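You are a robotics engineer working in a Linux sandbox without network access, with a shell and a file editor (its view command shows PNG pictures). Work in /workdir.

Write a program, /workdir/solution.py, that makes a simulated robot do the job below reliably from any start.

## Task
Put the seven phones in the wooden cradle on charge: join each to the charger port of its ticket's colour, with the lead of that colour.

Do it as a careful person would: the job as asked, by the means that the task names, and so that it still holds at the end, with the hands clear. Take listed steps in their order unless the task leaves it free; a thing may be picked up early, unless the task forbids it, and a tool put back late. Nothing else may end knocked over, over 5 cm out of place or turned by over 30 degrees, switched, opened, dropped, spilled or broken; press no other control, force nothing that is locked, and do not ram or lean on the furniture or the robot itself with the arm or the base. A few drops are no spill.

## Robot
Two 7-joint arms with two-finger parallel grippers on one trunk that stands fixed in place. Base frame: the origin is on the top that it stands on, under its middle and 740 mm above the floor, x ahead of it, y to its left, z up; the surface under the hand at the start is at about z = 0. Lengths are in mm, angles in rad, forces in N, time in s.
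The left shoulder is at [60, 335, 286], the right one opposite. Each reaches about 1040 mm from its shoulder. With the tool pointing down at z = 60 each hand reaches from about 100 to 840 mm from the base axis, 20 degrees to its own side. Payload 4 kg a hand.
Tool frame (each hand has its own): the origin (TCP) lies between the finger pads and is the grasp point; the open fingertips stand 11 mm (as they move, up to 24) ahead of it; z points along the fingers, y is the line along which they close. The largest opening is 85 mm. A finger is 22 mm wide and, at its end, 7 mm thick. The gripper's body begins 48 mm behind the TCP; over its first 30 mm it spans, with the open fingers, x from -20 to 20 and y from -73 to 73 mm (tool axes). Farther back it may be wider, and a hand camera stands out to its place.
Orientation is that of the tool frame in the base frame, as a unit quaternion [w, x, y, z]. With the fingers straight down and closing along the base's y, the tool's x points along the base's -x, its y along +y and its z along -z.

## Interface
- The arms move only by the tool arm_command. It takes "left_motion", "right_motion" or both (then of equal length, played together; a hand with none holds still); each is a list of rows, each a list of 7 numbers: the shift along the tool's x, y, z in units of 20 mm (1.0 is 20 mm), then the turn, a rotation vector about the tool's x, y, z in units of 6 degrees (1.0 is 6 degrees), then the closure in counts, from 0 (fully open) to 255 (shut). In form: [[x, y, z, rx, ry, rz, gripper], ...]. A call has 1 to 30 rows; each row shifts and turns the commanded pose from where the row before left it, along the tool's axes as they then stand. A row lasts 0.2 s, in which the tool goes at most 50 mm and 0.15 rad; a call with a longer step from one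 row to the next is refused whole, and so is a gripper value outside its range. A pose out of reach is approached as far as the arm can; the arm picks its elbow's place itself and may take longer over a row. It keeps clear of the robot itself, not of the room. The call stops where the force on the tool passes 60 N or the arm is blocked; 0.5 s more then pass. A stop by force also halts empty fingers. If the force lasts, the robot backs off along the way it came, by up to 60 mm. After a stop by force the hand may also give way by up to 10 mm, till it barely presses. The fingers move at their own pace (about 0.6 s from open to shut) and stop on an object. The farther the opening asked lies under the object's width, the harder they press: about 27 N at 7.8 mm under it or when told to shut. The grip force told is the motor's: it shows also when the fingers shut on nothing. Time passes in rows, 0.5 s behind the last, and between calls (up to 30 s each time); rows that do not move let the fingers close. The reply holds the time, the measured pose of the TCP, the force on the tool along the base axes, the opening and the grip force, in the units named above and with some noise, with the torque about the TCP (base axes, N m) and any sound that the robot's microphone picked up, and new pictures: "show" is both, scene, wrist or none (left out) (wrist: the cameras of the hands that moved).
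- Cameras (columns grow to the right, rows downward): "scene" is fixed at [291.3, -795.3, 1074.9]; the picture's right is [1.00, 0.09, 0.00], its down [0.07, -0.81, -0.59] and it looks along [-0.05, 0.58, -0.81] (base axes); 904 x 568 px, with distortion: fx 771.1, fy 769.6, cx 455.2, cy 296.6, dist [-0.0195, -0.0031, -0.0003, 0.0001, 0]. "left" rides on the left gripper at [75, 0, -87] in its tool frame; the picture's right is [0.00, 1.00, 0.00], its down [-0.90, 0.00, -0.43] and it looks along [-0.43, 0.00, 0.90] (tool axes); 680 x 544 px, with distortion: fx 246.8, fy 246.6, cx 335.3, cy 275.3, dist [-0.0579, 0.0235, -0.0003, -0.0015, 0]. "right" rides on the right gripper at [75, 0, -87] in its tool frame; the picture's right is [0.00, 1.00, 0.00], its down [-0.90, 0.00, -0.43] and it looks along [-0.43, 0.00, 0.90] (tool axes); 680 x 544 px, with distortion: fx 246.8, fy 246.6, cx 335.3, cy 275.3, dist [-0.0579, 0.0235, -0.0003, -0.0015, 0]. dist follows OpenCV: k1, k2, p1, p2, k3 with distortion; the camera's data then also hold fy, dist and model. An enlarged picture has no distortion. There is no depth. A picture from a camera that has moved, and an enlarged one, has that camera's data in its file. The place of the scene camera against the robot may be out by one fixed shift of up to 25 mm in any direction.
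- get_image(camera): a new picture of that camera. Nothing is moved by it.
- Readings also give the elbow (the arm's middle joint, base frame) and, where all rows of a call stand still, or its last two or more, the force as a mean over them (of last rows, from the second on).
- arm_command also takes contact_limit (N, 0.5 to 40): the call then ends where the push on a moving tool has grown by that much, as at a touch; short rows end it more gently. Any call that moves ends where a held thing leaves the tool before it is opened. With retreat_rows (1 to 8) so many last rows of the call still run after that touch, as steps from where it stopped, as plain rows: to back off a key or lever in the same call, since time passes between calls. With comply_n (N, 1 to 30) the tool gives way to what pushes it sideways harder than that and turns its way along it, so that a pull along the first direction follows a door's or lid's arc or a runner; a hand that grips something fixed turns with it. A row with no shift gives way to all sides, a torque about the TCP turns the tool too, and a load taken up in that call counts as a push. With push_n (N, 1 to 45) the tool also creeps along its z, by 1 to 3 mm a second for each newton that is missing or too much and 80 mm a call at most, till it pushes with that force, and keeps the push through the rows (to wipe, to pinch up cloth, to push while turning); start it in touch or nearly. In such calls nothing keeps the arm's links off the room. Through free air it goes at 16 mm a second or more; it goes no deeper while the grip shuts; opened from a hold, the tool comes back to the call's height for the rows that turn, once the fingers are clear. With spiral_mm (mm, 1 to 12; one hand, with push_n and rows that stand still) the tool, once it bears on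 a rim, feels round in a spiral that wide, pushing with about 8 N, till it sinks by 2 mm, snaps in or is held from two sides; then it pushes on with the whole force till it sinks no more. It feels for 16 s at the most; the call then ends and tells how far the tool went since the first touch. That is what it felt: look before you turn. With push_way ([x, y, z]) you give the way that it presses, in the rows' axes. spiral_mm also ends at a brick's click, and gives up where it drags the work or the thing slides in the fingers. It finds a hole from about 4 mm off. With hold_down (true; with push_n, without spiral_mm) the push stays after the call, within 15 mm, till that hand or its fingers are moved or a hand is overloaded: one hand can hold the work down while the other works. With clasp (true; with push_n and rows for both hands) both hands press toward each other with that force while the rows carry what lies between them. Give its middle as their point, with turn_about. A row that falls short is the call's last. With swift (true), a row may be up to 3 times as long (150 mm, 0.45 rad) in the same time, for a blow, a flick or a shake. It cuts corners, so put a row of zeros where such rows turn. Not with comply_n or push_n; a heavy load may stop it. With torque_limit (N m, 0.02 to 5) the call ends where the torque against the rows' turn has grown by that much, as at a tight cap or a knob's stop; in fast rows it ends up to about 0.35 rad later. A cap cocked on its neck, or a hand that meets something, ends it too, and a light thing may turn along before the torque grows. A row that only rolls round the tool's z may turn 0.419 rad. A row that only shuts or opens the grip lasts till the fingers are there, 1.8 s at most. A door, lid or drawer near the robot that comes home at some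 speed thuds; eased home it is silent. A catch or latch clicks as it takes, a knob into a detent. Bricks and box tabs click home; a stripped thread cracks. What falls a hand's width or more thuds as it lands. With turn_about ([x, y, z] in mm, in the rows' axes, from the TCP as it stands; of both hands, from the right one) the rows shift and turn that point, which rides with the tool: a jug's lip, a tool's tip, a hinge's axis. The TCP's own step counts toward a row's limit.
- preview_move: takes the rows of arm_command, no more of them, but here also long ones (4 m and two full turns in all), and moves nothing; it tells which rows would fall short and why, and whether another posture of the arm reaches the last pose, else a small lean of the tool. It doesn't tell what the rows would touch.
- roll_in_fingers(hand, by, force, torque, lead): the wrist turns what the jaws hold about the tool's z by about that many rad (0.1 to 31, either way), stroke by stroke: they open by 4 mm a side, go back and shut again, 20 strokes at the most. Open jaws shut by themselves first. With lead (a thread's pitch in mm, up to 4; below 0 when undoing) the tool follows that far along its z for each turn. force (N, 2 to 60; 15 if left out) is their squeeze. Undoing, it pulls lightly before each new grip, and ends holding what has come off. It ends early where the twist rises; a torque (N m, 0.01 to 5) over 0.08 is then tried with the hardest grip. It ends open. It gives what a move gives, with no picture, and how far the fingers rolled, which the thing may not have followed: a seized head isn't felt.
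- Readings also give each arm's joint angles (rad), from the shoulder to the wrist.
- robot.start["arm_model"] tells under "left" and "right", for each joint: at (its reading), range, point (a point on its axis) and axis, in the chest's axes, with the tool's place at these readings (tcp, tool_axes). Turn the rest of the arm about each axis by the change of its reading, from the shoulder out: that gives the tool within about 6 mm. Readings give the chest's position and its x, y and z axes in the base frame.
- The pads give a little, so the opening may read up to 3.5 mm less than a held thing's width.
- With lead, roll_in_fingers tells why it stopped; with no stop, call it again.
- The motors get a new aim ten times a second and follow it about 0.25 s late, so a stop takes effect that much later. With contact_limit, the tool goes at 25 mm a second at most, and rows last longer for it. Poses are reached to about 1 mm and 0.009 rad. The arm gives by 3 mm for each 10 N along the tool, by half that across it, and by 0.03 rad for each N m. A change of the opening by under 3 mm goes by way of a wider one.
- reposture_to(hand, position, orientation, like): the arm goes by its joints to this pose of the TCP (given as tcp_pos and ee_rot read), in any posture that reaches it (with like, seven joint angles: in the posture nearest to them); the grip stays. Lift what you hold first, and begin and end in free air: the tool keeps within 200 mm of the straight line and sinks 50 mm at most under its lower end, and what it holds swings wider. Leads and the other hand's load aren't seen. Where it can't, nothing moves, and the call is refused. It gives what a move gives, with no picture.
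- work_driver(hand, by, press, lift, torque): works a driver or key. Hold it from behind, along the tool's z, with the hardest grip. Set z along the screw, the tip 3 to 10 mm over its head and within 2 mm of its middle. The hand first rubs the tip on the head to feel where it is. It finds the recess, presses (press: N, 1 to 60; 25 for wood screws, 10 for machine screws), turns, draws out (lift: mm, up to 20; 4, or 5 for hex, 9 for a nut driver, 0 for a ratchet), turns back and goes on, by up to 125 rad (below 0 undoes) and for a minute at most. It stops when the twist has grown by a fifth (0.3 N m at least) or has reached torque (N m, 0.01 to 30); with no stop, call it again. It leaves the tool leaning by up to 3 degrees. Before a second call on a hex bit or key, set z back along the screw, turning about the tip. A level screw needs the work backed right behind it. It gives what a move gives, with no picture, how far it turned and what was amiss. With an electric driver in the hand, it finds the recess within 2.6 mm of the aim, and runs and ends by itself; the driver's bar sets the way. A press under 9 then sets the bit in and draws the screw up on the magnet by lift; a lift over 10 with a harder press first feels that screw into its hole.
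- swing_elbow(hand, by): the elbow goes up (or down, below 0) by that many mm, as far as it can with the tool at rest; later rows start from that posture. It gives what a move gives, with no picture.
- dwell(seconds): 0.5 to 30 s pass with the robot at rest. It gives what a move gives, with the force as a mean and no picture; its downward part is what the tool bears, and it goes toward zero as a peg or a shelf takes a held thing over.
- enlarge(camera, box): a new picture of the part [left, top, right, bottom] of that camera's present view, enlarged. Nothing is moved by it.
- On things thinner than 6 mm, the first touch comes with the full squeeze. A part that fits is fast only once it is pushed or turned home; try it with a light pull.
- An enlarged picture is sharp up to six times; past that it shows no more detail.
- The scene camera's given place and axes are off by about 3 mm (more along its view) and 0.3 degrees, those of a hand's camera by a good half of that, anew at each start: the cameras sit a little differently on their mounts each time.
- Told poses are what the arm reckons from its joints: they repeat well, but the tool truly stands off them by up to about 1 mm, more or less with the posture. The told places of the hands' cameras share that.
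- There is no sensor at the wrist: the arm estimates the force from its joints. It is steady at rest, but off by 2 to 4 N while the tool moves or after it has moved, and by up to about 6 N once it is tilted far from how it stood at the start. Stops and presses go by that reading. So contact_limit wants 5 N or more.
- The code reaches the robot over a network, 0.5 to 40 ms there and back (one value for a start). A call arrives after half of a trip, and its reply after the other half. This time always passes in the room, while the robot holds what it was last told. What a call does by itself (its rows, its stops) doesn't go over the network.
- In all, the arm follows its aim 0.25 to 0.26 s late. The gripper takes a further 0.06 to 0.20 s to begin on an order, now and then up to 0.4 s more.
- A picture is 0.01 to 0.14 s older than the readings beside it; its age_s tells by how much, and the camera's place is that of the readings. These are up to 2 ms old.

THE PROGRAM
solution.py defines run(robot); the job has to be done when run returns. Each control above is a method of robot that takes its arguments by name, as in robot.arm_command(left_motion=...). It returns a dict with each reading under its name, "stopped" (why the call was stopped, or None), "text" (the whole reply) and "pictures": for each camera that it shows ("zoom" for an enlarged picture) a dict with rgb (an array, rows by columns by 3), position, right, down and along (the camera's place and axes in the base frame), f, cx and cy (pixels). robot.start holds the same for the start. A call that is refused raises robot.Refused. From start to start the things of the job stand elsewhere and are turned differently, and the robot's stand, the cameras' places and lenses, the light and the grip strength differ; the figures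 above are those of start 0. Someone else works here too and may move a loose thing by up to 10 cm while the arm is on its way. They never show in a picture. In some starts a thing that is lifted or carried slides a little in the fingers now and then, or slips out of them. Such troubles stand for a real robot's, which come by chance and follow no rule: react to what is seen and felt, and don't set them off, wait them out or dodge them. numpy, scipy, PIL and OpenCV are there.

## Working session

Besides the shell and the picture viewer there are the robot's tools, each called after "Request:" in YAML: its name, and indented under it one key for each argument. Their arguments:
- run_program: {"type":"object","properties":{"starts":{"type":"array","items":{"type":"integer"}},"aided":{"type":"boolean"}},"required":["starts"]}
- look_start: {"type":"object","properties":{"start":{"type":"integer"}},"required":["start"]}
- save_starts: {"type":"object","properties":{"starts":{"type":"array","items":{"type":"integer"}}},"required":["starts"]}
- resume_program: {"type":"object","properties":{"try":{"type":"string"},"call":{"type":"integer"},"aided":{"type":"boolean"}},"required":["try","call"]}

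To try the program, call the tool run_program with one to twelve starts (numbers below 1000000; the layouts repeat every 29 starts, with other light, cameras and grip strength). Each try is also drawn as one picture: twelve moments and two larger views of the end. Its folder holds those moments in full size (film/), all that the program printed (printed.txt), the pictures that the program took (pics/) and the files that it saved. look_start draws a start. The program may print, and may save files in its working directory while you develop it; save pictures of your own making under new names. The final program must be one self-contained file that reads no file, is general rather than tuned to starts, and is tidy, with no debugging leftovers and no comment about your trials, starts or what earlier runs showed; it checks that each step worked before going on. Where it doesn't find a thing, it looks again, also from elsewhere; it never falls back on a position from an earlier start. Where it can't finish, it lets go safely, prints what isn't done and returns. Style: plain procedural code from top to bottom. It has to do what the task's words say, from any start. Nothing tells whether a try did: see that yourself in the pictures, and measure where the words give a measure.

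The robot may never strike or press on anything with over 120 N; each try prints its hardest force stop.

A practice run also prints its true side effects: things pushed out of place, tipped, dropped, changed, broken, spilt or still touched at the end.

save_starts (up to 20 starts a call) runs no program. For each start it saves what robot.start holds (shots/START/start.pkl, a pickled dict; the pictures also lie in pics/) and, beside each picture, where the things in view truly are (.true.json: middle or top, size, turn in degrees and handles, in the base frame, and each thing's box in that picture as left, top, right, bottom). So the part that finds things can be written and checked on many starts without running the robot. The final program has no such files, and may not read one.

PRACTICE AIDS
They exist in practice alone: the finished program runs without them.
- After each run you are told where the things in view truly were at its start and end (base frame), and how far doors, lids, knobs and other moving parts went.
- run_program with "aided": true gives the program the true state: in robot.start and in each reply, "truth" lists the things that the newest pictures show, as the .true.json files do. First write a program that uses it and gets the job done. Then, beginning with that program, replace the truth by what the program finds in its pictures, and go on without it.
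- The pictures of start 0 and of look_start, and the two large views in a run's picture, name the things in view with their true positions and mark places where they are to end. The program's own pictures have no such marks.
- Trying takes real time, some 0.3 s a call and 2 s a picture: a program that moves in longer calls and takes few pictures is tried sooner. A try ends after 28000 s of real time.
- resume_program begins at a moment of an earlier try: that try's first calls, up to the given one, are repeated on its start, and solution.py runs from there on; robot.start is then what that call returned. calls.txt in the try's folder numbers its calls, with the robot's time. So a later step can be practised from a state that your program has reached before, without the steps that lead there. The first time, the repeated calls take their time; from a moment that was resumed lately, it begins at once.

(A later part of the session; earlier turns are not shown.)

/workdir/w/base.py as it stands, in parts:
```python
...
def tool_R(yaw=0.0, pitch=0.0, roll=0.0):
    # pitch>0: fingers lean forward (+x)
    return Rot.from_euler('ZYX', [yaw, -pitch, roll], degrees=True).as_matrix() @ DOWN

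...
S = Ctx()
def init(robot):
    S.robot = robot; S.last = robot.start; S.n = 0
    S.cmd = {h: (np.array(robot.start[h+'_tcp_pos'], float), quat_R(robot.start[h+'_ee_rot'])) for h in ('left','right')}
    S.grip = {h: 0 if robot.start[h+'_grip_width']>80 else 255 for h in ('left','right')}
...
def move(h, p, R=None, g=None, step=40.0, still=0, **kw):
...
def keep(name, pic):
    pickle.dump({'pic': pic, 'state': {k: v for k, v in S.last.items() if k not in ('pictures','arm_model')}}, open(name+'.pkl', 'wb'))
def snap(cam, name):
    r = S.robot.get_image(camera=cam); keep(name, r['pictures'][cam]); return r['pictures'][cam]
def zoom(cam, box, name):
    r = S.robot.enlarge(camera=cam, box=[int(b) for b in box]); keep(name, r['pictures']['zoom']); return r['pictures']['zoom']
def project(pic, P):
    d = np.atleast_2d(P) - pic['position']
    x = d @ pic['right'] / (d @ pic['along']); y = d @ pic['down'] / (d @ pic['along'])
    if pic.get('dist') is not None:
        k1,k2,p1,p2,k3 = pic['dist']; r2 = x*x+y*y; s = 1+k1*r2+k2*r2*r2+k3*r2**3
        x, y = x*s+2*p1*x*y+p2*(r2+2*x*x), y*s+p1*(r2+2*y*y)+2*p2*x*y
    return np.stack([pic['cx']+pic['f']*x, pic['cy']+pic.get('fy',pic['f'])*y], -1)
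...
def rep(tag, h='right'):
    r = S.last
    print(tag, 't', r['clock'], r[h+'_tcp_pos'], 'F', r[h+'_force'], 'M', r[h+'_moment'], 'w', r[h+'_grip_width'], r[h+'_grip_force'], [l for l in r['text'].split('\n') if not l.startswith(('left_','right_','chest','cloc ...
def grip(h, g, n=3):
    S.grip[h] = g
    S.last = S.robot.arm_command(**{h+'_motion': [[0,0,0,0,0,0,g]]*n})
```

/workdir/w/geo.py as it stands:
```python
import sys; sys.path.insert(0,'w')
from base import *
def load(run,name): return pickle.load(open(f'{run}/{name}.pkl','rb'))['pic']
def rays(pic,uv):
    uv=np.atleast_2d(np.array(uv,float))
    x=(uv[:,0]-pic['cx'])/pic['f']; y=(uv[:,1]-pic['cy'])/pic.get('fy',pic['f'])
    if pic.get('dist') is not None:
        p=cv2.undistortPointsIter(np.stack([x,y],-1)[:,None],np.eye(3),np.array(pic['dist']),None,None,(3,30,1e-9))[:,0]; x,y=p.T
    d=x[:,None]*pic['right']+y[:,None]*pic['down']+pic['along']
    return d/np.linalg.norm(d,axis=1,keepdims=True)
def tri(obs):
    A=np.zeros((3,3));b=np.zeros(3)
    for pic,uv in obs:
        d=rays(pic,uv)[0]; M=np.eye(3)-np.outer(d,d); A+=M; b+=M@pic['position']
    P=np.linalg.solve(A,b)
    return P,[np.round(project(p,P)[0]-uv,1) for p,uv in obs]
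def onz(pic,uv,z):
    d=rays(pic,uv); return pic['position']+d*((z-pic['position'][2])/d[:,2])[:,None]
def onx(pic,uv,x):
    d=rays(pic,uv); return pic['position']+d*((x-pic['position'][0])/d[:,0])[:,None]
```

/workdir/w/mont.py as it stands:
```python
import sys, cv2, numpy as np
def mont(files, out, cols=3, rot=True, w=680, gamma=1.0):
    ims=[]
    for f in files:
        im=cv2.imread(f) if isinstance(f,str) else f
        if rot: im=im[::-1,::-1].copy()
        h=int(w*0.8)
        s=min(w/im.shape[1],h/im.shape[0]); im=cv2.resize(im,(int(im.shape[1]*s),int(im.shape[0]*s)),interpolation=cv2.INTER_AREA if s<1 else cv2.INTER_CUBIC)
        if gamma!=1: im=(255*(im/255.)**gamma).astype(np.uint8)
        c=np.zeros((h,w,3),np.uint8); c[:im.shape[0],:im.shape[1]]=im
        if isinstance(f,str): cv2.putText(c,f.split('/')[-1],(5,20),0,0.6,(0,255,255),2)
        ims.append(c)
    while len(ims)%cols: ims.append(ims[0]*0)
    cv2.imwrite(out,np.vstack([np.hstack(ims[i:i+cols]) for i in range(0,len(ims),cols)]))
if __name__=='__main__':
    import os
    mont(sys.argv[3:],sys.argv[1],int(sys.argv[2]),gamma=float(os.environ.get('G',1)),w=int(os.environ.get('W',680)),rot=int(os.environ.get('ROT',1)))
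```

Request:
resume_program:
  try: "runs/004_start0"
  call: 28

```text
start 0: the program ran to its end; ended at 50 s after 23 calls; force stops 0; side effects: none; picture: runs/005_start0/film.png
truly, at the start (base frame, mm): blue charging lead middle [214.0, 42.0, 3.0]; blue wide plug middle [305.0, 76.0, 4.0], turned -81.0 degrees; blue narrow plug middle [310.0, 37.0, 4.0], turned -81.0 degrees; yellow charging lead middle [223.0, 264.0, 2.0]; yellow wide plug middle [315.0, 231.0, 4.0], turned -122.0 degrees; yellow narrow plug middle [293.0, 198.0, 4.0], turned -122.0 degrees; red charging lead middle [276.0, 129.0, 2.0]; red wide plug middle [370.0, 156.0, 4.0], turned -86.0 degrees; red narrow plug middle [372.0, 116.0, 4.0], turned -86.0 degrees; white charging lead middle [263.0, -84.0, 2.0]; white wide plug middle [360.0, -77.0, 4.0], turned -98.0 degrees; white narrow plug middle [353.0, -116.0, 4.0], turned -98.0 degrees; green charging lead middle [248.0, -165.0, 2.0]; green wide plug middle [345.0, -153.0, 4.0], turned -95.0 degrees; green narrow plug middle [340.0, -193.0, 4.0], turned -95.0 degrees; purple charging lead middle [285.0, 39.0, 2.0]
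truly, at the end (base frame, mm): blue charging lead middle [214.0, 42.0, 3.0]; blue wide plug middle [305.0, 76.0, 4.0], turned -81.0 degrees; blue narrow plug middle [310.0, 37.0, 4.0], turned -81.0 degrees; yellow charging lead middle [223.0, 264.0, 2.0]; yellow wide plug middle [315.0, 231.0, 4.0], turned -122.0 degrees; yellow narrow plug middle [293.0, 198.0, 4.0], turned -122.0 degrees; red charging lead middle [276.0, 129.0, 2.0]; red wide plug middle [370.0, 156.0, 4.0], turned -86.0 degrees; red narrow plug middle [372.0, 116.0, 4.0], turned -86.0 degrees; white charging lead middle [287.0, -17.0, 9.0]; white wide plug middle [388.0, 30.0, 26.0], turned -90.0 degrees; white narrow plug middle [357.0, -112.0, 4.0], turned -127.0 degrees; green charging lead middle [248.0, -165.0, 2.0]; green wide plug middle [345.0, -153.0, 4.0], turned -95.0 degrees; green narrow plug middle [340.0, -193.0, 4.0], turned -95.0 degrees; purple charging lead middle [285.0, 39.0, 2.0]
374 t 31.0 [374.4, 29.4, 46.3] F [0.5, -1.6, 0.7] M [0.27, -0.04, 0.1] w 16.0 27.5 []
376 t 32.1 [376.1, 29.8, 47.2] F [-0.7, -0.9, 2.2] M [0.24, 0.0, 0.11] w 16.0 27.2 []
377 t 33.2 [376.5, 29.3, 47.2] F [-1.4, 0.4, 1.2] M [0.13, 0.06, 0.13] w 16.0 26.4 []
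378 t 34.4 [376.7, 29.2, 47.2] F [-2.2, -0.1, 1.3] M [0.08, 0.03, 0.11] w 16.0 26.6 []
379 t 35.5 [377.3, 29.2, 47.2] F [-3.2, -0.5, 1.6] M [0.12, -0.01, 0.1] w 16.0 27.2 []
380 t 36.6 [377.8, 29.3, 47.3] F [-5.0, -0.9, 2.4] M [0.06, 0.0, 0.04] w 16.0 26.4 []
381 t 37.7 [378.6, 29.6, 47.4] F [-5.5, -1.1, 3.7] M [0.07, -0.09, 0.02] w 16.0 26.8 []
382 t 38.8 [378.9, 29.6, 47.4] F [-6.1, 0.0, 3.9] M [0.0, -0.08, 0.06] w 16.0 26.8 []
383 t 40.0 [379.0, 29.6, 47.4] F [-7.6, -0.3, 4.4] M [0.02, -0.11, 0.05] w 16.0 26.5 []
384 t 41.1 [379.5, 29.6, 47.4] F [-9.1, -0.8, 5.0] M [-0.03, -0.09, 0.0] w 16.0 27.1 []
385 t 42.2 [380.0, 29.8, 47.4] F [-9.4, -0.9, 5.3] M [-0.05, -0.06, 0.0] w 16.0 26.8 []
386 t 43.3 [380.5, 29.8, 47.4] F [-10.5, -1.0, 5.5] M [-0.11, -0.08, -0.04] w 16.0 26.8 []
387 t 44.4 [383.3, 29.8, 47.5] F [-8.3, 0.7, 4.7] M [-0.19, -0.14, 0.06] w 16.0 26.4 ['heard: snap']
388 t 45.5 [384.2, 29.9, 47.1] F [-8.2, 0.5, 4.8] M [-0.19, -0.07, 0.07] w 16.0 27.4 []
389 t 46.6 [384.3, 29.9, 47.1] F [-9.3, 0.4, 5.5] M [-0.2, -0.03, 0.04] w 16.0 26.7 []
open t 48.6 [384.2, 29.9, 47.1] F [0.6, 0.0, 0.4] M [-0.1, -0.04, 0.02] w 24.9 0.0 []
up t 49.9 [385.0, 29.7, 100.1] F [1.4, 0.8, -1.4] M [-0.2, 0.03, -0.18] w 24.9 0.1 []
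```

```bash
cd /workdir; d=runs/005_start0/pics; ls $d/*.png; G=0.7 python3 w/mont.py w/m.png 3 $(ls $d/*.png | grep -v 000_ | grep -v scene | tail -6); cat runs/005_start0/calls.txt | tail -8
```

```text
runs/005_start0/pics/037_zoom.png
runs/005_start0/pics/043_zoom.png
runs/005_start0/pics/049_zoom.png
runs/005_start0/pics/056_zoom.png
runs/005_start0/pics/057_zoom.png
runs/005_start0/pics/060_right.png
44 44.4 s arm_command
45 45.5 s arm_command
46 46.6 s arm_command
47 46.6 s enlarge
48 46.7 s enlarge
49 48.6 s arm_command
50 49.9 s arm_command
51 50.0 s get_image
```

View /workdir/w/m.png

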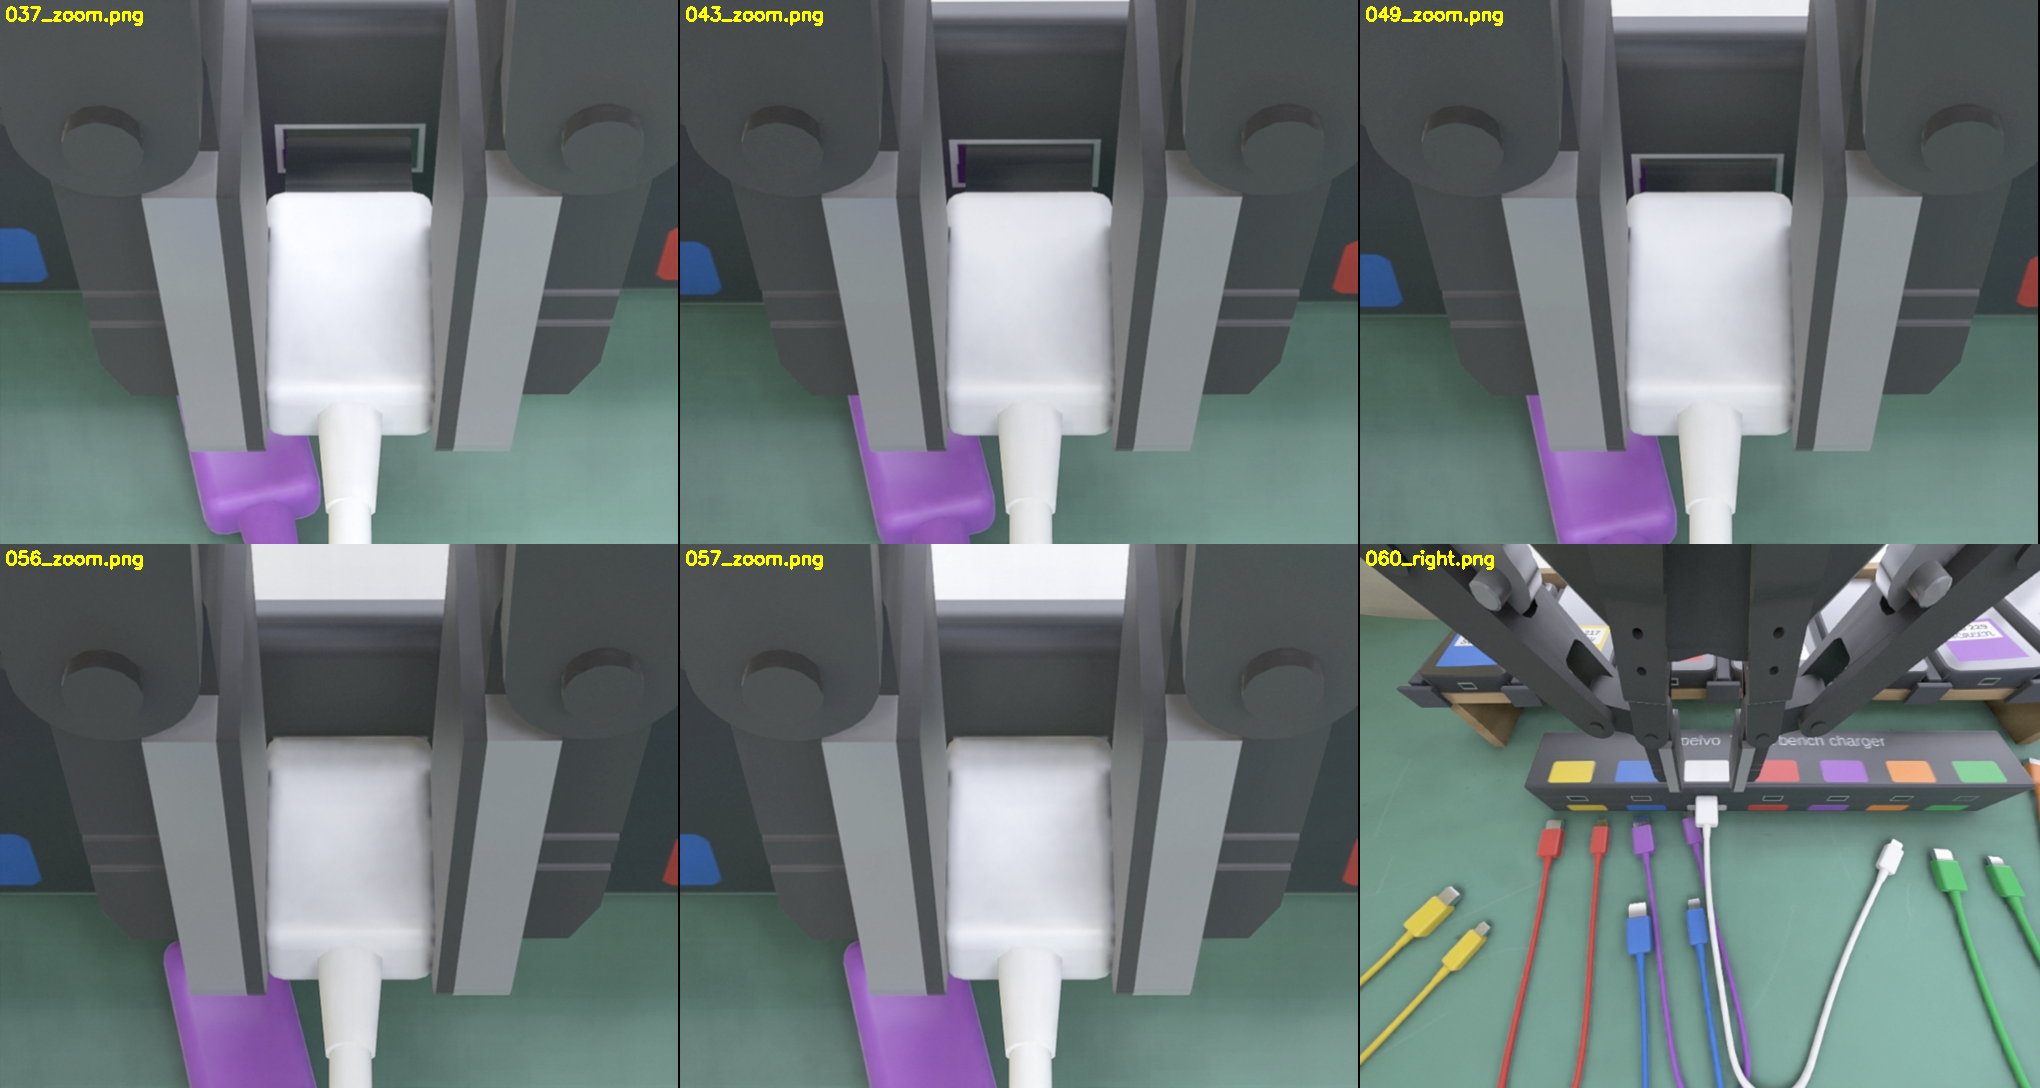

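```bash
cd /workdir; cat w/base.py > solution.py; cat >> solution.py <<'EOF'
def run(robot):
    init(robot)
    S.grip['right'] = 180
    a = np.radians(-37); d = np.array([np.cos(a), np.sin(a), 0])
    c = np.array([357, -112, 0]) - 3*d
    move('right', c+[0,0,80], tool_R(-37)); rep('over')
    move('right', c+[0,0,25.5], tool_R(-37), step=10, still=1); rep('down')
    grip('right', 255, 4); rep('shut')
    zoom('right', [335-57, 280, 335+57, 371], 'g3')
    move('right', c+[0,0,110], tool_R(-37), step=15); rep('lift')
    move('right', [430, -19.4, 94.6], tool_R(0), step=15); rep('carry')
    snap('right', 'g5')
    move('right', [442, -19.4, 94.6], tool_R(0), step=5, still=2); rep('carry')
    zoom('right', [335-57, 280, 335+57, 371], 'g6')
    for dy, dz in [(3,0), (2,0), (-2,0), (1.3,0), (-1.3,0), (0,2), (0,-2), (0,1.3), (0,-1.3)]:
        move('right', [442, -19.4+dy, 94.6+dz], step=5, still=1)
        move('right', [452, -19.4+dy, 94.6+dz], step=2, still=2); rep((dy,dz))
        zoom('right', [335-57, 280, 335+57, 371], f'o{dy}_{dz}')
        move('right', [442, -19.4+dy, 94.6+dz], step=5)
EOF
```

```text
(no output)
```

Request:
resume_program:
  try: "runs/005_start0"
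  call: 50

```text
start 0: the program ran to its end; ended at 95 s after 45 calls; force stops 0; side effects: charge lead white c is still touched; picture: runs/006_start0/film.png
truly, at the start (base frame, mm): blue charging lead middle [214.0, 42.0, 3.0]; blue wide plug middle [305.0, 76.0, 4.0], turned -81.0 degrees; blue narrow plug middle [310.0, 37.0, 4.0], turned -81.0 degrees; yellow charging lead middle [223.0, 264.0, 2.0]; yellow wide plug middle [315.0, 231.0, 4.0], turned -122.0 degrees; yellow narrow plug middle [293.0, 198.0, 4.0], turned -122.0 degrees; red charging lead middle [276.0, 129.0, 2.0]; red wide plug middle [370.0, 156.0, 4.0], turned -86.0 degrees; red narrow plug middle [372.0, 116.0, 4.0], turned -86.0 degrees; white charging lead middle [263.0, -84.0, 2.0]; white wide plug middle [360.0, -77.0, 4.0], turned -98.0 degrees; white narrow plug middle [353.0, -116.0, 4.0], turned -98.0 degrees; green charging lead middle [248.0, -165.0, 2.0]; green wide plug middle [345.0, -153.0, 4.0], turned -95.0 degrees; green narrow plug middle [340.0, -193.0, 4.0], turned -95.0 degrees; purple charging lead middle [285.0, 39.0, 2.0]
truly, at the end (base frame, mm): blue charging lead middle [214.0, 42.0, 3.0]; blue wide plug middle [305.0, 76.0, 4.0], turned -81.0 degrees; blue narrow plug middle [310.0, 37.0, 4.0], turned -81.0 degrees; yellow charging lead middle [223.0, 264.0, 2.0]; yellow wide plug middle [315.0, 231.0, 4.0], turned -122.0 degrees; yellow narrow plug middle [293.0, 198.0, 4.0], turned -122.0 degrees; red charging lead middle [276.0, 129.0, 2.0]; red wide plug middle [370.0, 156.0, 4.0], turned -86.0 degrees; red narrow plug middle [372.0, 116.0, 4.0], turned -86.0 degrees; white charging lead middle [330.0, -17.0, 43.0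]; white wide plug middle [388.0, 30.0, 26.0], turned -90.0 degrees; white narrow plug middle [445.0, -20.0, 72.0], turned -90.0 degrees; green charging lead middle [248.0, -165.0, 2.0]; green wide plug middle [345.0, -153.0, 4.0], turned -95.0 degrees; green narrow plug middle [340.0, -193.0, 4.0], turned -95.0 degrees; purple charging lead middle [285.0, 39.0, 2.0]
over t 51.6 [354.2, -110.7, 80.7] F [0.5, 1.7, 0.4] M [-0.22, 0.03, 0.03] w 24.9 0.0 []
down t 53.6 [354.4, -110.4, 25.3] F [-0.5, -0.3, 0.3] M [0.07, -0.14, 0.04] w 24.9 0.1 []
shut t 55.3 [354.4, -110.4, 25.2] F [-0.2, -0.4, 0.2] M [0.1, -0.09, 0.06] w 12.3 26.6 []
lift t 57.0 [354.5, -110.3, 111.0] F [0.8, 0.7, -1.7] M [-0.03, -0.06, -0.02] w 12.3 27.2 []
carry t 59.1 [429.6, -19.6, 94.4] F [0.3, -2.6, -0.2] M [0.23, -0.11, -0.07] w 12.3 26.4 []
carry t 60.7 [442.1, -19.6, 94.8] F [0.2, -0.1, 0.2] M [-0.13, -0.13, -0.04] w 12.3 26.3 []
(3, 0) t 63.5 [448.5, -16.7, 94.6] F [-5.2, -1.3, 1.5] M [-0.01, -0.07, -0.05] w 12.3 26.8 []
(2, 0) t 67.3 [448.6, -17.4, 94.6] F [-4.7, -0.9, 1.7] M [-0.13, 0.0, -0.02] w 12.3 26.1 []
(-2, 0) t 71.0 [448.6, -21.5, 94.4] F [-4.8, -0.3, 0.0] M [-0.05, 0.06, 0.0] w 12.3 26.3 []
(1.3, 0) t 74.8 [449.2, -18.3, 94.3] F [-5.1, -3.0, 1.2] M [0.05, -0.06, 0.11] w 12.3 27.1 []
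(-1.3, 0) t 78.6 [449.3, -20.9, 94.4] F [-3.7, -2.3, 2.1] M [0.09, 0.03, 0.03] w 12.3 27.3 []
(0, 2) t 82.3 [449.4, -19.5, 95.1] F [-3.1, -0.1, -1.2] M [-0.04, 0.08, 0.05] w 12.3 27.2 []
(0, -2) t 86.1 [449.4, -19.4, 94.1] F [-6.5, -1.3, 4.4] M [0.06, -0.21, -0.05] w 12.3 26.9 []
(0, 1.3) t 89.9 [449.5, -19.7, 94.7] F [-4.4, -0.9, -0.7] M [0.05, -0.11, 0.04] w 12.3 26.5 []
(0, -1.3) t 93.7 [449.5, -19.7, 94.2] F [-4.3, -0.3, 3.1] M [-0.13, -0.13, -0.05] w 12.3 26.9 []
```

```bash
cd /workdir; d=$(ls -d runs/* | tail -1)/pics; W=510 G=0.7 python3 w/mont.py w/m.png 4 $(ls $d/*.png | grep -v 000_ | grep -v scene | tail -12)
```

```text
(no output)
```

View /workdir/w/m.png

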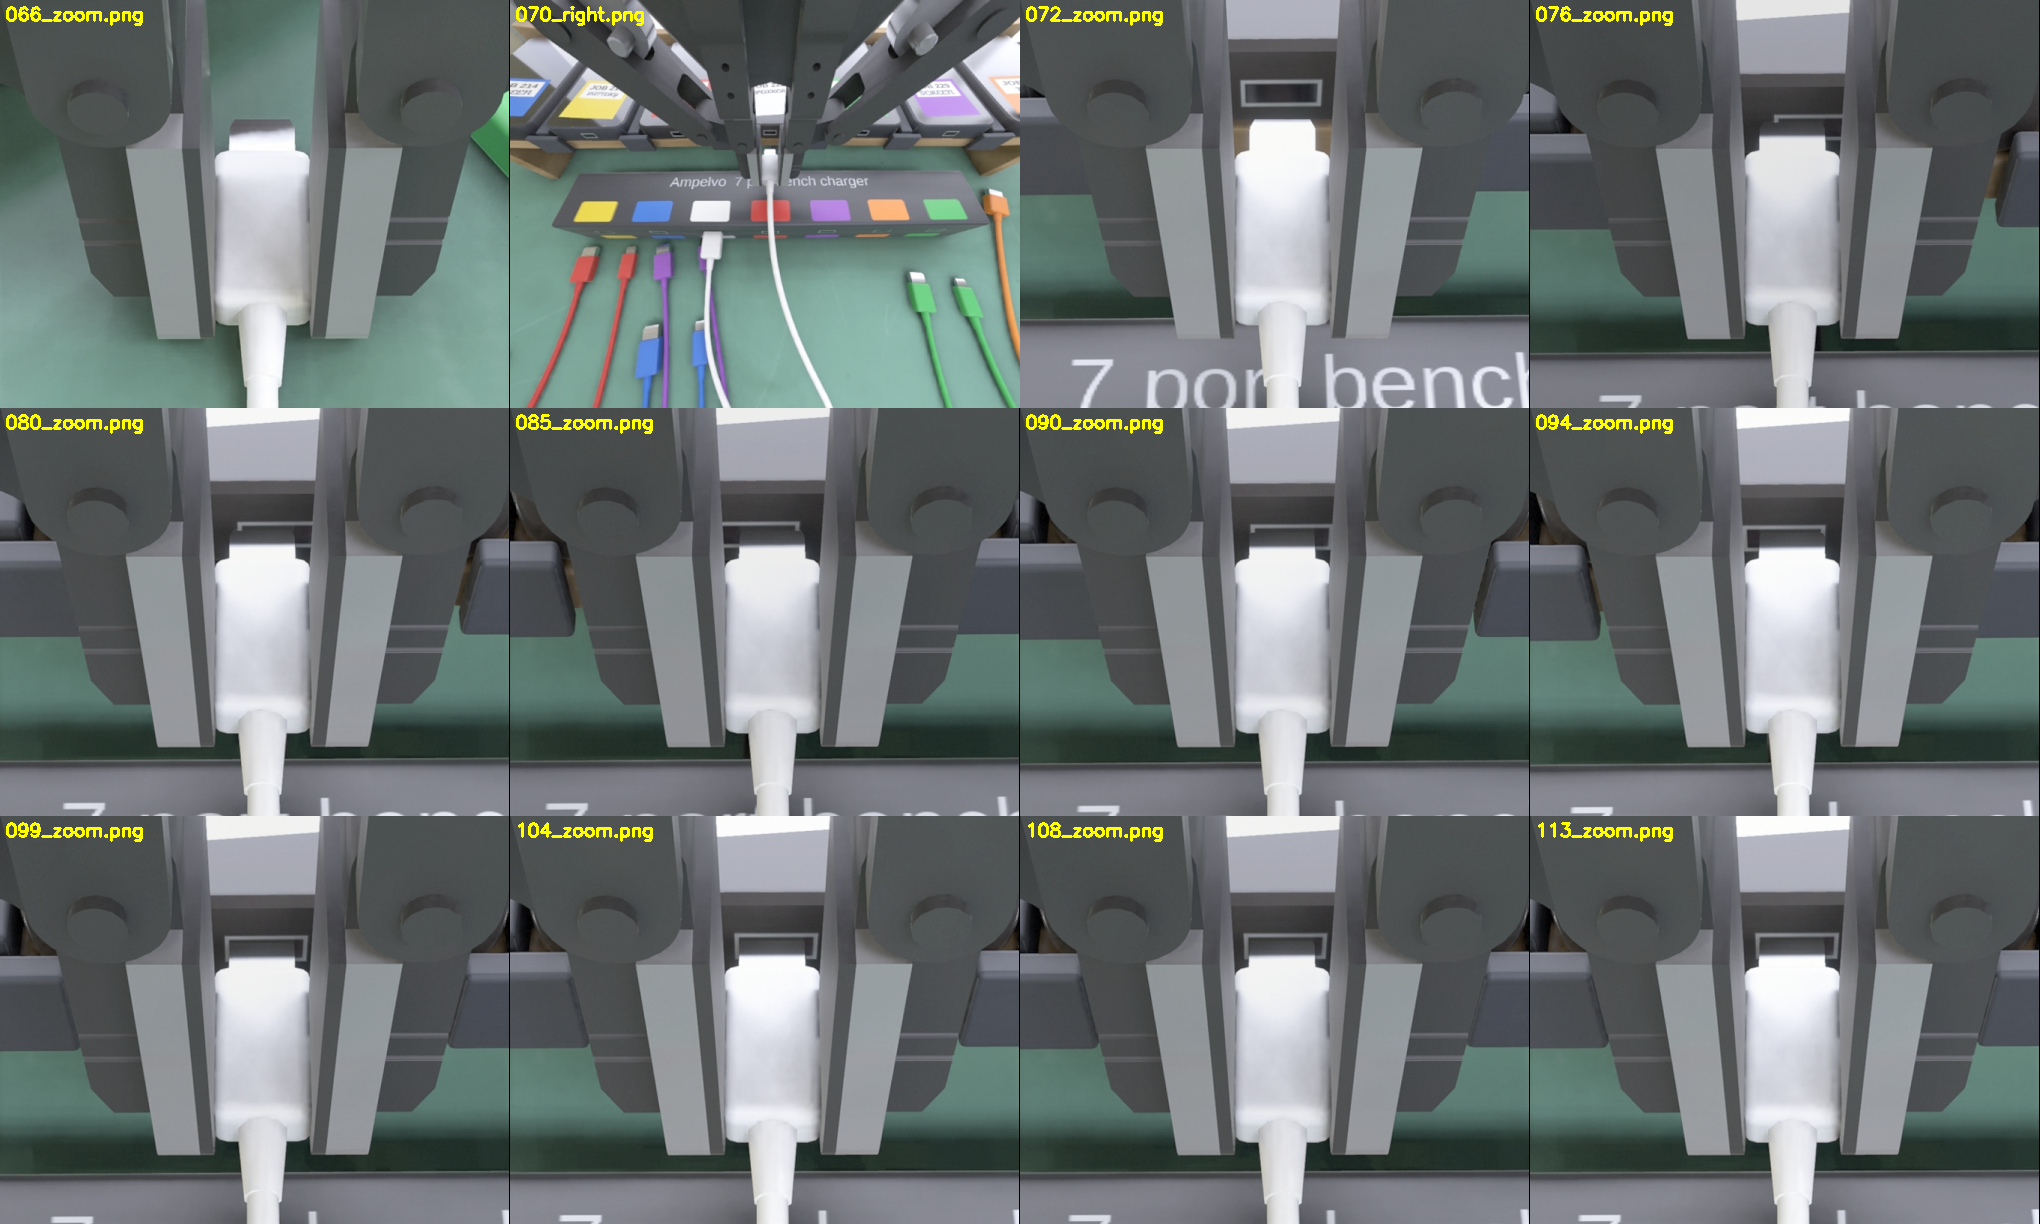

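```bash
cd /workdir; cat w/base.py > solution.py; cat >> solution.py <<'EOF'
def run(robot):
    init(robot)
    S.grip['right'] = 255
    S.cmd['right'] = (S.cmd['right'][0], tool_R(0))
    for dy, dz in [(0,0), (1.3,0), (-1.3,0), (2,0), (-2,0), (0,2), (0,-2), (0,3), (0,-3), (1,1.5), (-1,-1.5)]:
        move('right', [442, -19.5+dy, 94.6+dz], step=5, still=1)
        for x in (452, 456, 460, 463):
            move('right', [x, -19.5+dy, 94.6+dz], step=2, still=2); rep((dy,dz,x))
            if 'snap' in S.last['text']: break
        zoom('right', [335-57, 280, 335+57, 371], f'o{dy}_{dz}')
        if dy == 0 and dz == 0:
            for x in (452, 450, 448, 446, 444, 442, 440):
                move('right', [x, -19.5+dy, 94.6+dz], step=2, still=2); rep(('pull',x))
        move('right', [436, -19.5+dy, 94.6+dz], step=3); rep('out')
EOF
```

```text
(no output)
```

Request:
resume_program:
  try: "runs/006_start0"
  call: 58

```text
start 0: the program ran to its end; ended at 161 s after 78 calls; force stops 0; side effects: charge lead white c is still touched; picture: runs/007_start0/film.png
truly, at the start (base frame, mm): blue charging lead middle [214.0, 42.0, 3.0]; blue wide plug middle [305.0, 76.0, 4.0], turned -81.0 degrees; blue narrow plug middle [310.0, 37.0, 4.0], turned -81.0 degrees; yellow charging lead middle [223.0, 264.0, 2.0]; yellow wide plug middle [315.0, 231.0, 4.0], turned -122.0 degrees; yellow narrow plug middle [293.0, 198.0, 4.0], turned -122.0 degrees; red charging lead middle [276.0, 129.0, 2.0]; red wide plug middle [370.0, 156.0, 4.0], turned -86.0 degrees; red narrow plug middle [372.0, 116.0, 4.0], turned -86.0 degrees; white charging lead middle [263.0, -84.0, 2.0]; white wide plug middle [360.0, -77.0, 4.0], turned -98.0 degrees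; white narrow plug middle [353.0, -116.0, 4.0], turned -98.0 degrees; green charging lead middle [248.0, -165.0, 2.0]; green wide plug middle [345.0, -153.0, 4.0], turned -95.0 degrees; green narrow plug middle [340.0, -193.0, 4.0], turned -95.0 degrees; purple charging lead middle [285.0, 39.0, 2.0]
truly, at the end (base frame, mm): blue charging lead middle [214.0, 42.0, 3.0]; blue wide plug middle [305.0, 76.0, 4.0], turned -81.0 degrees; blue narrow plug middle [310.0, 37.0, 4.0], turned -81.0 degrees; yellow charging lead middle [223.0, 264.0, 2.0]; yellow wide plug middle [315.0, 231.0, 4.0], turned -122.0 degrees; yellow narrow plug middle [293.0, 198.0, 4.0], turned -122.0 degrees; red charging lead middle [276.0, 129.0, 2.0]; red wide plug middle [370.0, 156.0, 4.0], turned -86.0 degrees; red narrow plug middle [372.0, 116.0, 4.0], turned -86.0 degrees; white charging lead middle [326.0, -16.0, 42.0]; white wide plug middle [388.0, 30.0, 26.0], turned -90.0 degrees; white narrow plug middle [438.0, -20.0, 72.0], turned -90.0 degrees; green charging lead middle [248.0, -165.0, 2.0]; green wide plug middle [345.0, -153.0, 4.0], turned -95.0 degrees; green narrow plug middle [340.0, -193.0, 4.0], turned -95.0 degrees; purple charging lead middle [285.0, 39.0, 2.0]
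0) t 115.3 [454.7, -19.3, 95.2] F [-7.9, 0.3, -0.6] M [-0.26, 0.2, -0.12] w 12.3 26.8 ['heard: snap']
out t 117.4 [436.0, -19.7, 97.2] F [1.0, 0.2, 0.0] M [0.05, 0.02, -0.02] w 12.3 26.9 ['heard: pop']
(0, -2, 452) t 120.5 [448.6, -19.3, 92.3] F [-6.1, -0.8, 0.6] M [-0.07, -0.08, 0.03] w 12.3 26.3 []
(0, -2, 456) t 121.8 [449.1, -18.8, 91.5] F [-11.7, -1.2, 2.0] M [0.04, -0.03, 0.0] w 12.3 26.3 []
(0, -2, 460) t 123.1 [449.5, -18.5, 91.0] F [-17.2, -1.6, 2.3] M [0.07, 0.19, 0.03] w 12.3 27.0 []
(0, -2, 463) t 124.4 [449.8, -17.9, 90.6] F [-20.3, -2.4, 2.8] M [0.09, 0.24, 0.0] w 12.3 26.9 []
out t 126.8 [435.7, -19.7, 93.4] F [0.9, -0.3, -0.3] M [0.03, 0.06, 0.08] w 12.3 26.5 []
(0, 3, 452) t 129.8 [448.8, -19.3, 97.3] F [-5.6, 0.7, 0.8] M [-0.22, -0.11, 0.05] w 12.3 26.8 []
(0, 3, 456) t 131.1 [450.9, -19.4, 95.1] F [-7.5, 0.3, -0.2] M [-0.27, 0.12, 0.02] w 12.3 27.0 []
(0, 3, 460) t 132.4 [455.3, -19.5, 95.2] F [-7.7, -0.4, -1.3] M [-0.24, 0.05, 0.0] w 12.3 27.0 ['heard: snap']
out t 134.6 [435.5, -19.4, 97.7] F [1.7, -0.8, 0.1] M [0.1, 0.13, -0.07] w 12.3 26.5 ['heard: pop']
(0, -3, 452) t 137.6 [448.8, -19.0, 91.4] F [-4.2, -0.9, 1.6] M [-0.11, -0.03, -0.05] w 12.3 26.7 []
(0, -3, 456) t 138.9 [449.3, -18.6, 90.5] F [-10.5, -1.7, 3.1] M [-0.01, 0.07, -0.06] w 12.3 26.9 []
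(0, -3, 460) t 140.2 [449.5, -18.4, 89.9] F [-16.0, -1.3, 2.4] M [-0.03, 0.26, -0.01] w 12.3 27.2 []
(0, -3, 463) t 141.5 [449.6, -18.1, 89.6] F [-19.7, -0.6, 2.7] M [-0.02, 0.26, -0.04] w 12.3 27.5 []
out t 143.9 [435.9, -19.7, 91.5] F [0.8, -0.5, -0.6] M [0.15, 0.03, 0.06] w 12.3 26.8 []
(1, 1.5, 452) t 146.9 [448.8, -18.1, 95.9] F [-5.6, -0.4, 1.4] M [-0.1, -0.18, 0.06] w 12.3 26.8 []
(1, 1.5, 456) t 148.2 [449.1, -17.6, 95.1] F [-11.3, -0.6, 3.1] M [-0.2, -0.04, 0.07] w 12.3 26.6 []
(1, 1.5, 460) t 149.5 [449.6, -17.5, 94.5] F [-16.1, -0.7, 3.3] M [-0.13, 0.06, 0.12] w 12.3 27.0 []
(1, 1.5, 463) t 150.8 [449.9, -17.3, 94.2] F [-20.9, -2.3, 3.5] M [-0.05, 0.22, 0.09] w 12.3 26.8 []
out t 153.2 [436.2, -18.4, 96.5] F [1.5, -1.5, 0.2] M [0.26, 0.01, 0.02] w 12.3 26.3 []
(-1, -1.5, 452) t 156.2 [449.6, -20.1, 94.0] F [-3.4, -0.8, 2.7] M [0.02, -0.01, 0.02] w 12.3 26.7 []
(-1, -1.5, 456) t 157.5 [451.2, -19.8, 94.1] F [-8.0, -1.9, 4.7] M [-0.08, 0.12, 0.0] w 12.3 26.5 []
(-1, -1.5, 460) t 158.8 [455.2, -20.0, 94.2] F [-8.5, -1.4, 5.1] M [-0.09, 0.07, -0.02] w 12.3 26.5 ['heard: snap']
out t 161.0 [435.9, -20.5, 92.9] F [0.9, -1.0, -1.7] M [0.12, -0.03, -0.06] w 12.3 26.8 ['heard: pop']
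```

```bash
cd /workdir; d=$(ls -d runs/* | tail -1)/pics; W=400 G=0.7 python3 w/mont.py w/m.png 4 $(ls $d/*.png | grep -v 000_ | grep -v scene | tail -12)
```

```text
(no output)
```

View /workdir/w/m.png

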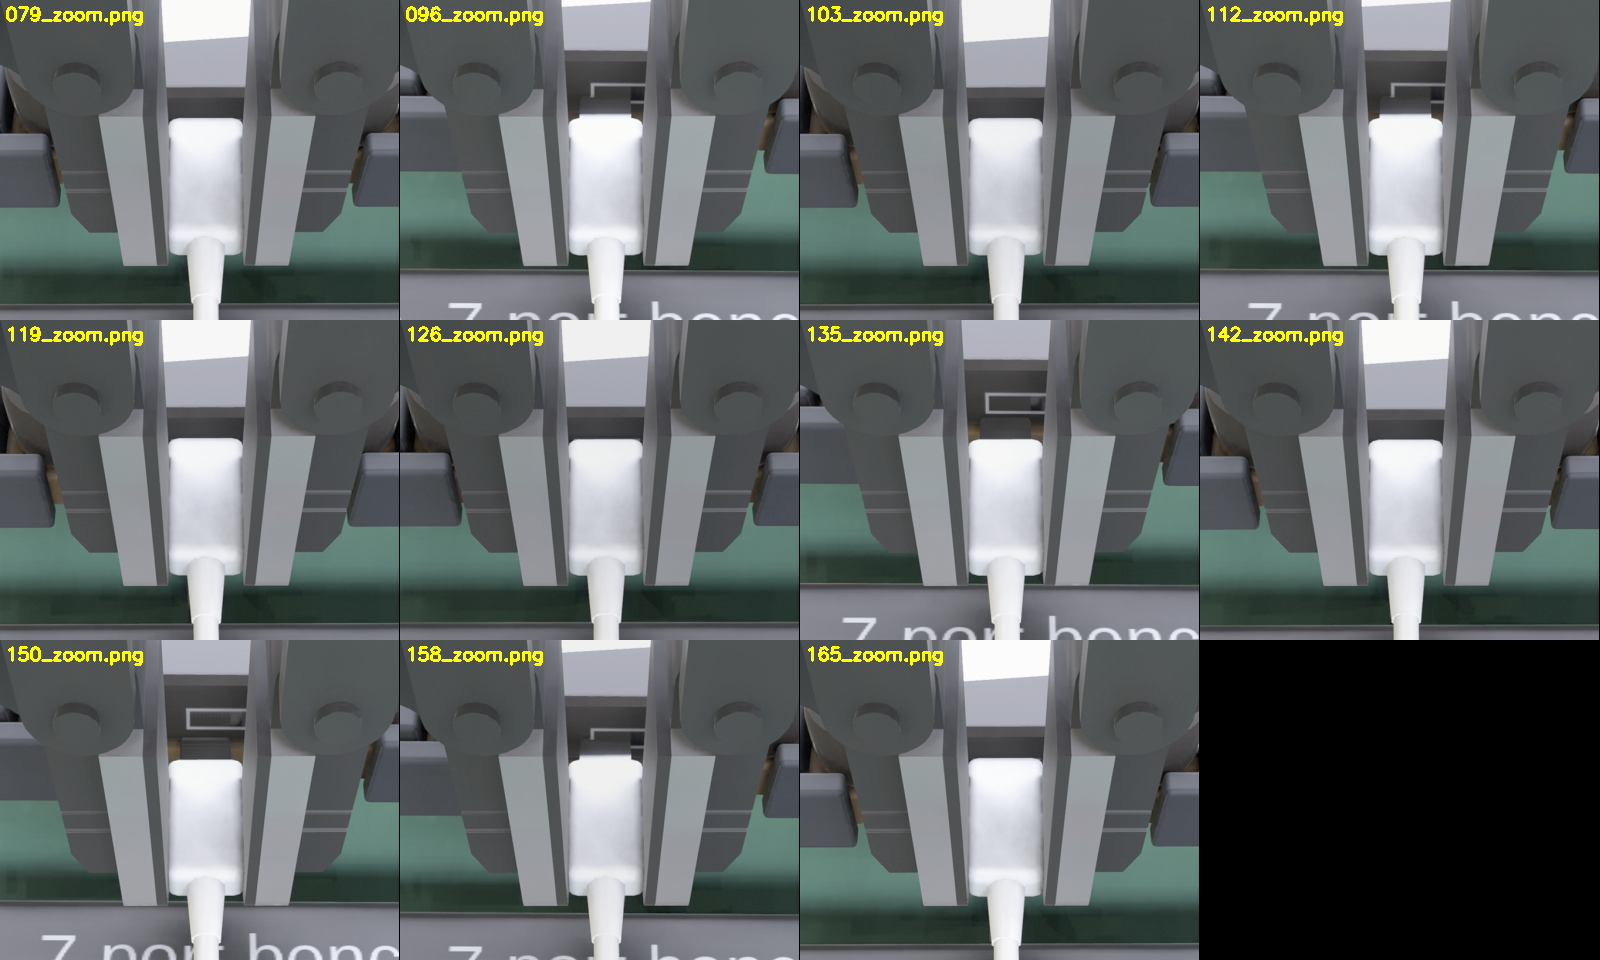

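```bash
cd /workdir; head -36 runs/007_start0/printed.txt | cut -c1-150
```

```text
(0, 0, 452) t 63.5 [449.4, -19.3, 94.5] F [-5.0, -2.3, 1.4] M [-0.02, -0.07, -0.11] w 12.3 26.8 []
(0, 0, 456) t 64.8 [451.0, -19.3, 94.7] F [-8.4, -2.3, 2.7] M [-0.02, 0.03, -0.12] w 12.3 27.0 []
(0, 0, 460) t 66.1 [455.0, -19.5, 94.5] F [-8.9, -2.3, 2.8] M [-0.12, -0.07, -0.07] w 12.3 26.6 ['heard: snap']
('pull', 452) t 67.9 [453.7, -19.8, 94.4] F [4.1, 0.7, -0.9] M [-0.09, -0.03, 0.05] w 12.3 26.2 []
('pull', 450) t 69.0 [453.6, -19.8, 94.3] F [7.2, 1.3, -2.0] M [0.0, -0.1, 0.06] w 12.3 27.1 []
('pull', 448) t 70.1 [452.8, -19.8, 94.2] F [9.1, 0.4, -2.2] M [0.03, -0.06, 0.06] w 12.3 26.9 []
('pull', 446) t 71.2 [450.8, -20.0, 94.5] F [9.8, 0.8, -1.9] M [-0.01, 0.07, -0.01] w 12.3 26.3 []
('pull', 444) t 72.3 [443.8, -19.8, 94.2] F [1.2, -0.9, -0.5] M [0.15, 0.05, 0.04] w 12.3 27.3 ['heard: pop']
('pull', 442) t 73.4 [441.9, -19.8, 94.1] F [1.1, -0.9, -0.5] M [0.14, 0.06, 0.04] w 12.3 27.1 []
('pull', 440) t 74.5 [439.9, -19.9, 95.1] F [1.4, -1.3, -0.5] M [0.19, 0.03, 0.1] w 12.3 26.8 []
out t 75.5 [436.0, -20.1, 94.7] F [2.1, -0.8, 0.6] M [0.24, 0.19, -0.03] w 12.3 26.7 []
(1.3, 0, 452) t 78.5 [448.8, -17.9, 94.3] F [-4.6, -2.3, 1.8] M [0.12, -0.03, 0.1] w 12.3 27.4 []
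(1.3, 0, 456) t 79.8 [448.8, -17.5, 93.9] F [-10.9, -2.2, 2.2] M [0.02, 0.11, 0.08] w 12.3 26.7 []
(1.3, 0, 460) t 81.1 [449.1, -17.2, 93.4] F [-17.1, -2.3, 3.8] M [0.09, 0.26, 0.09] w 12.3 26.9 []
(1.3, 0, 463) t 82.4 [449.3, -17.2, 93.4] F [-20.1, -3.4, 4.4] M [0.05, 0.32, 0.06] w 12.3 27.0 []
out t 84.8 [435.7, -18.6, 94.5] F [1.5, -0.4, -0.1] M [0.12, 0.13, 0.05] w 12.3 26.8 []
(-1.3, 0, 452) t 87.8 [449.4, -20.8, 94.5] F [-4.7, -1.7, 0.8] M [0.07, -0.12, 0.06] w 12.3 27.3 []
(-1.3, 0, 456) t 89.1 [450.9, -20.5, 94.6] F [-8.8, -1.7, 2.1] M [0.1, 0.02, 0.04] w 12.3 27.0 []
(-1.3, 0, 460) t 90.4 [455.0, -20.0, 94.8] F [-8.2, -1.5, 1.5] M [0.06, 0.01, 0.08] w 12.3 27.3 ['heard: snap']
out t 92.6 [435.7, -21.3, 94.3] F [2.4, 0.3, -0.3] M [0.0, 0.26, 0.0] w 12.3 27.0 ['heard: pop']
(2, 0, 452) t 95.6 [448.7, -17.2, 94.4] F [-4.8, -0.7, 1.3] M [-0.16, -0.04, 0.09] w 12.3 26.6 []
(2, 0, 456) t 96.9 [449.1, -17.4, 93.5] F [-11.0, -1.3, 2.5] M [-0.08, 0.05, 0.09] w 12.3 26.6 []
(2, 0, 460) t 98.2 [449.3, -17.3, 93.0] F [-18.2, -3.0, 4.8] M [-0.13, 0.08, 0.1] w 12.3 26.2 []
(2, 0, 463) t 99.5 [449.5, -17.2, 93.0] F [-21.2, -4.0, 5.0] M [-0.13, 0.14, 0.01] w 12.3 26.6 []
out t 101.9 [435.8, -17.5, 94.5] F [1.3, -0.2, -0.8] M [0.02, 0.03, 0.07] w 12.3 27.0 []
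(-2, 0, 452) t 104.9 [449.6, -21.1, 94.5] F [-5.9, -0.5, 1.2] M [-0.05, -0.31, -0.09] w 12.3 26.7 []
(-2, 0, 456) t 106.2 [450.7, -20.7, 94.6] F [-9.9, -1.5, 2.6] M [-0.03, -0.25, -0.12] w 12.3 26.6 []
(-2, 0, 460) t 107.5 [454.9, -20.4, 94.5] F [-9.5, 0.5, 2.2] M [-0.08, -0.25, -0.06] w 12.3 27.0 ['heard: snap']
out t 109.6 [435.6, -21.6, 94.2] F [3.1, -0.7, 1.3] M [0.12, 0.38, 0.06] w 12.3 26.4 ['heard: pop']
(0, 2, 452) t 112.7 [448.9, -19.1, 96.2] F [-4.5, 0.7, -0.4] M [-0.13, -0.04, 0.03] w 12.3 26.7 []
(0, 2, 456) t 114.0 [450.7, -19.0, 95.0] F [-7.2, -0.3, 0.6] M [-0.09, 0.31, 0.09] w 12.3 26.2 []
(0, 2, 460) t 115.3 [454.7, -19.3, 95.2] F [-7.9, 0.3, -0.6] M [-0.26, 0.2, -0.12] w 12.3 26.8 ['heard: snap']
out t 117.4 [436.0, -19.7, 97.2] F [1.0, 0.2, 0.0] M [0.05, 0.02, -0.02] w 12.3 26.9 ['heard: pop']
(0, -2, 452) t 120.5 [448.6, -19.3, 92.3] F [-6.1, -0.8, 0.6] M [-0.07, -0.08, 0.03] w 12.3 26.3 []
(0, -2, 456) t 121.8 [449.1, -18.8, 91.5] F [-11.7, -1.2, 2.0] M [0.04, -0.03, 0.0] w 12.3 26.3 []
(0, -2, 460) t 123.1 [449.5, -18.5, 91.0] F [-17.2, -1.6, 2.3] M [0.07, 0.19, 0.03] w 12.3 27.0 []
```

```bash
cd /workdir; cat > w/t2.py <<'EOF'
from geo import *
def rect(pic,x0,x1,y0,y1,s,z=4):
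    xs=x1-(np.arange(int((x1-x0)*s))+.5)/s; ys=y1-(np.arange(int((y1-y0)*s))+.5)/s
    X,Y=np.meshgrid(xs,ys,indexing='ij'); P=np.stack([X,Y,X*0+z],-1).reshape(-1,3)
    uv=project(pic,P).reshape(*X.shape,2).astype(np.float32)
    d=P-pic['position']; c=(d@pic['along']/np.linalg.norm(d,axis=1)).reshape(X.shape)
    ok=(uv[...,0]>0)&(uv[...,0]<pic['rgb'].shape[1]-1)&(uv[...,1]>0)&(uv[...,1]<pic['rgb'].shape[0]-1)&(c>0.45)
    return cv2.remap(pic['rgb'],uv[...,0],uv[...,1],cv2.INTER_CUBIC),ok,np.linalg.norm(d,axis=1).reshape(X.shape)
if __name__=='__main__':
  ims=[]
  for i in range(29):
    s=pickle.load(open(f'shots/{i}/start.pkl','rb'))
    A=[rect(s['pictures'][c],130,450,-370,350,0.92) for c in ('scene','left','right')]
    im=A[0][0]*A[0][1][...,None]//2; best=np.full(im.shape[:2],1e9)
    for a,ok,d in A[1:]:
        m=ok&(d<best); im[m]=a[m]; best[m]=d[m]
    im=(255*(im[...,::-1]/255.)**0.75).astype(np.uint8).copy()
    cv2.putText(im,str(i),(5,30),0,1,(0,255,255),2); ims.append(im)
  ims.append(ims[0]*0)
  for k in (0,15): cv2.imwrite(f'w/top{k}.jpg',np.vstack([np.hstack(ims[j:j+3]) for j in range(k,k+15,3)]))
EOF
python3 w/t2.py
```

```text
(no output)
```

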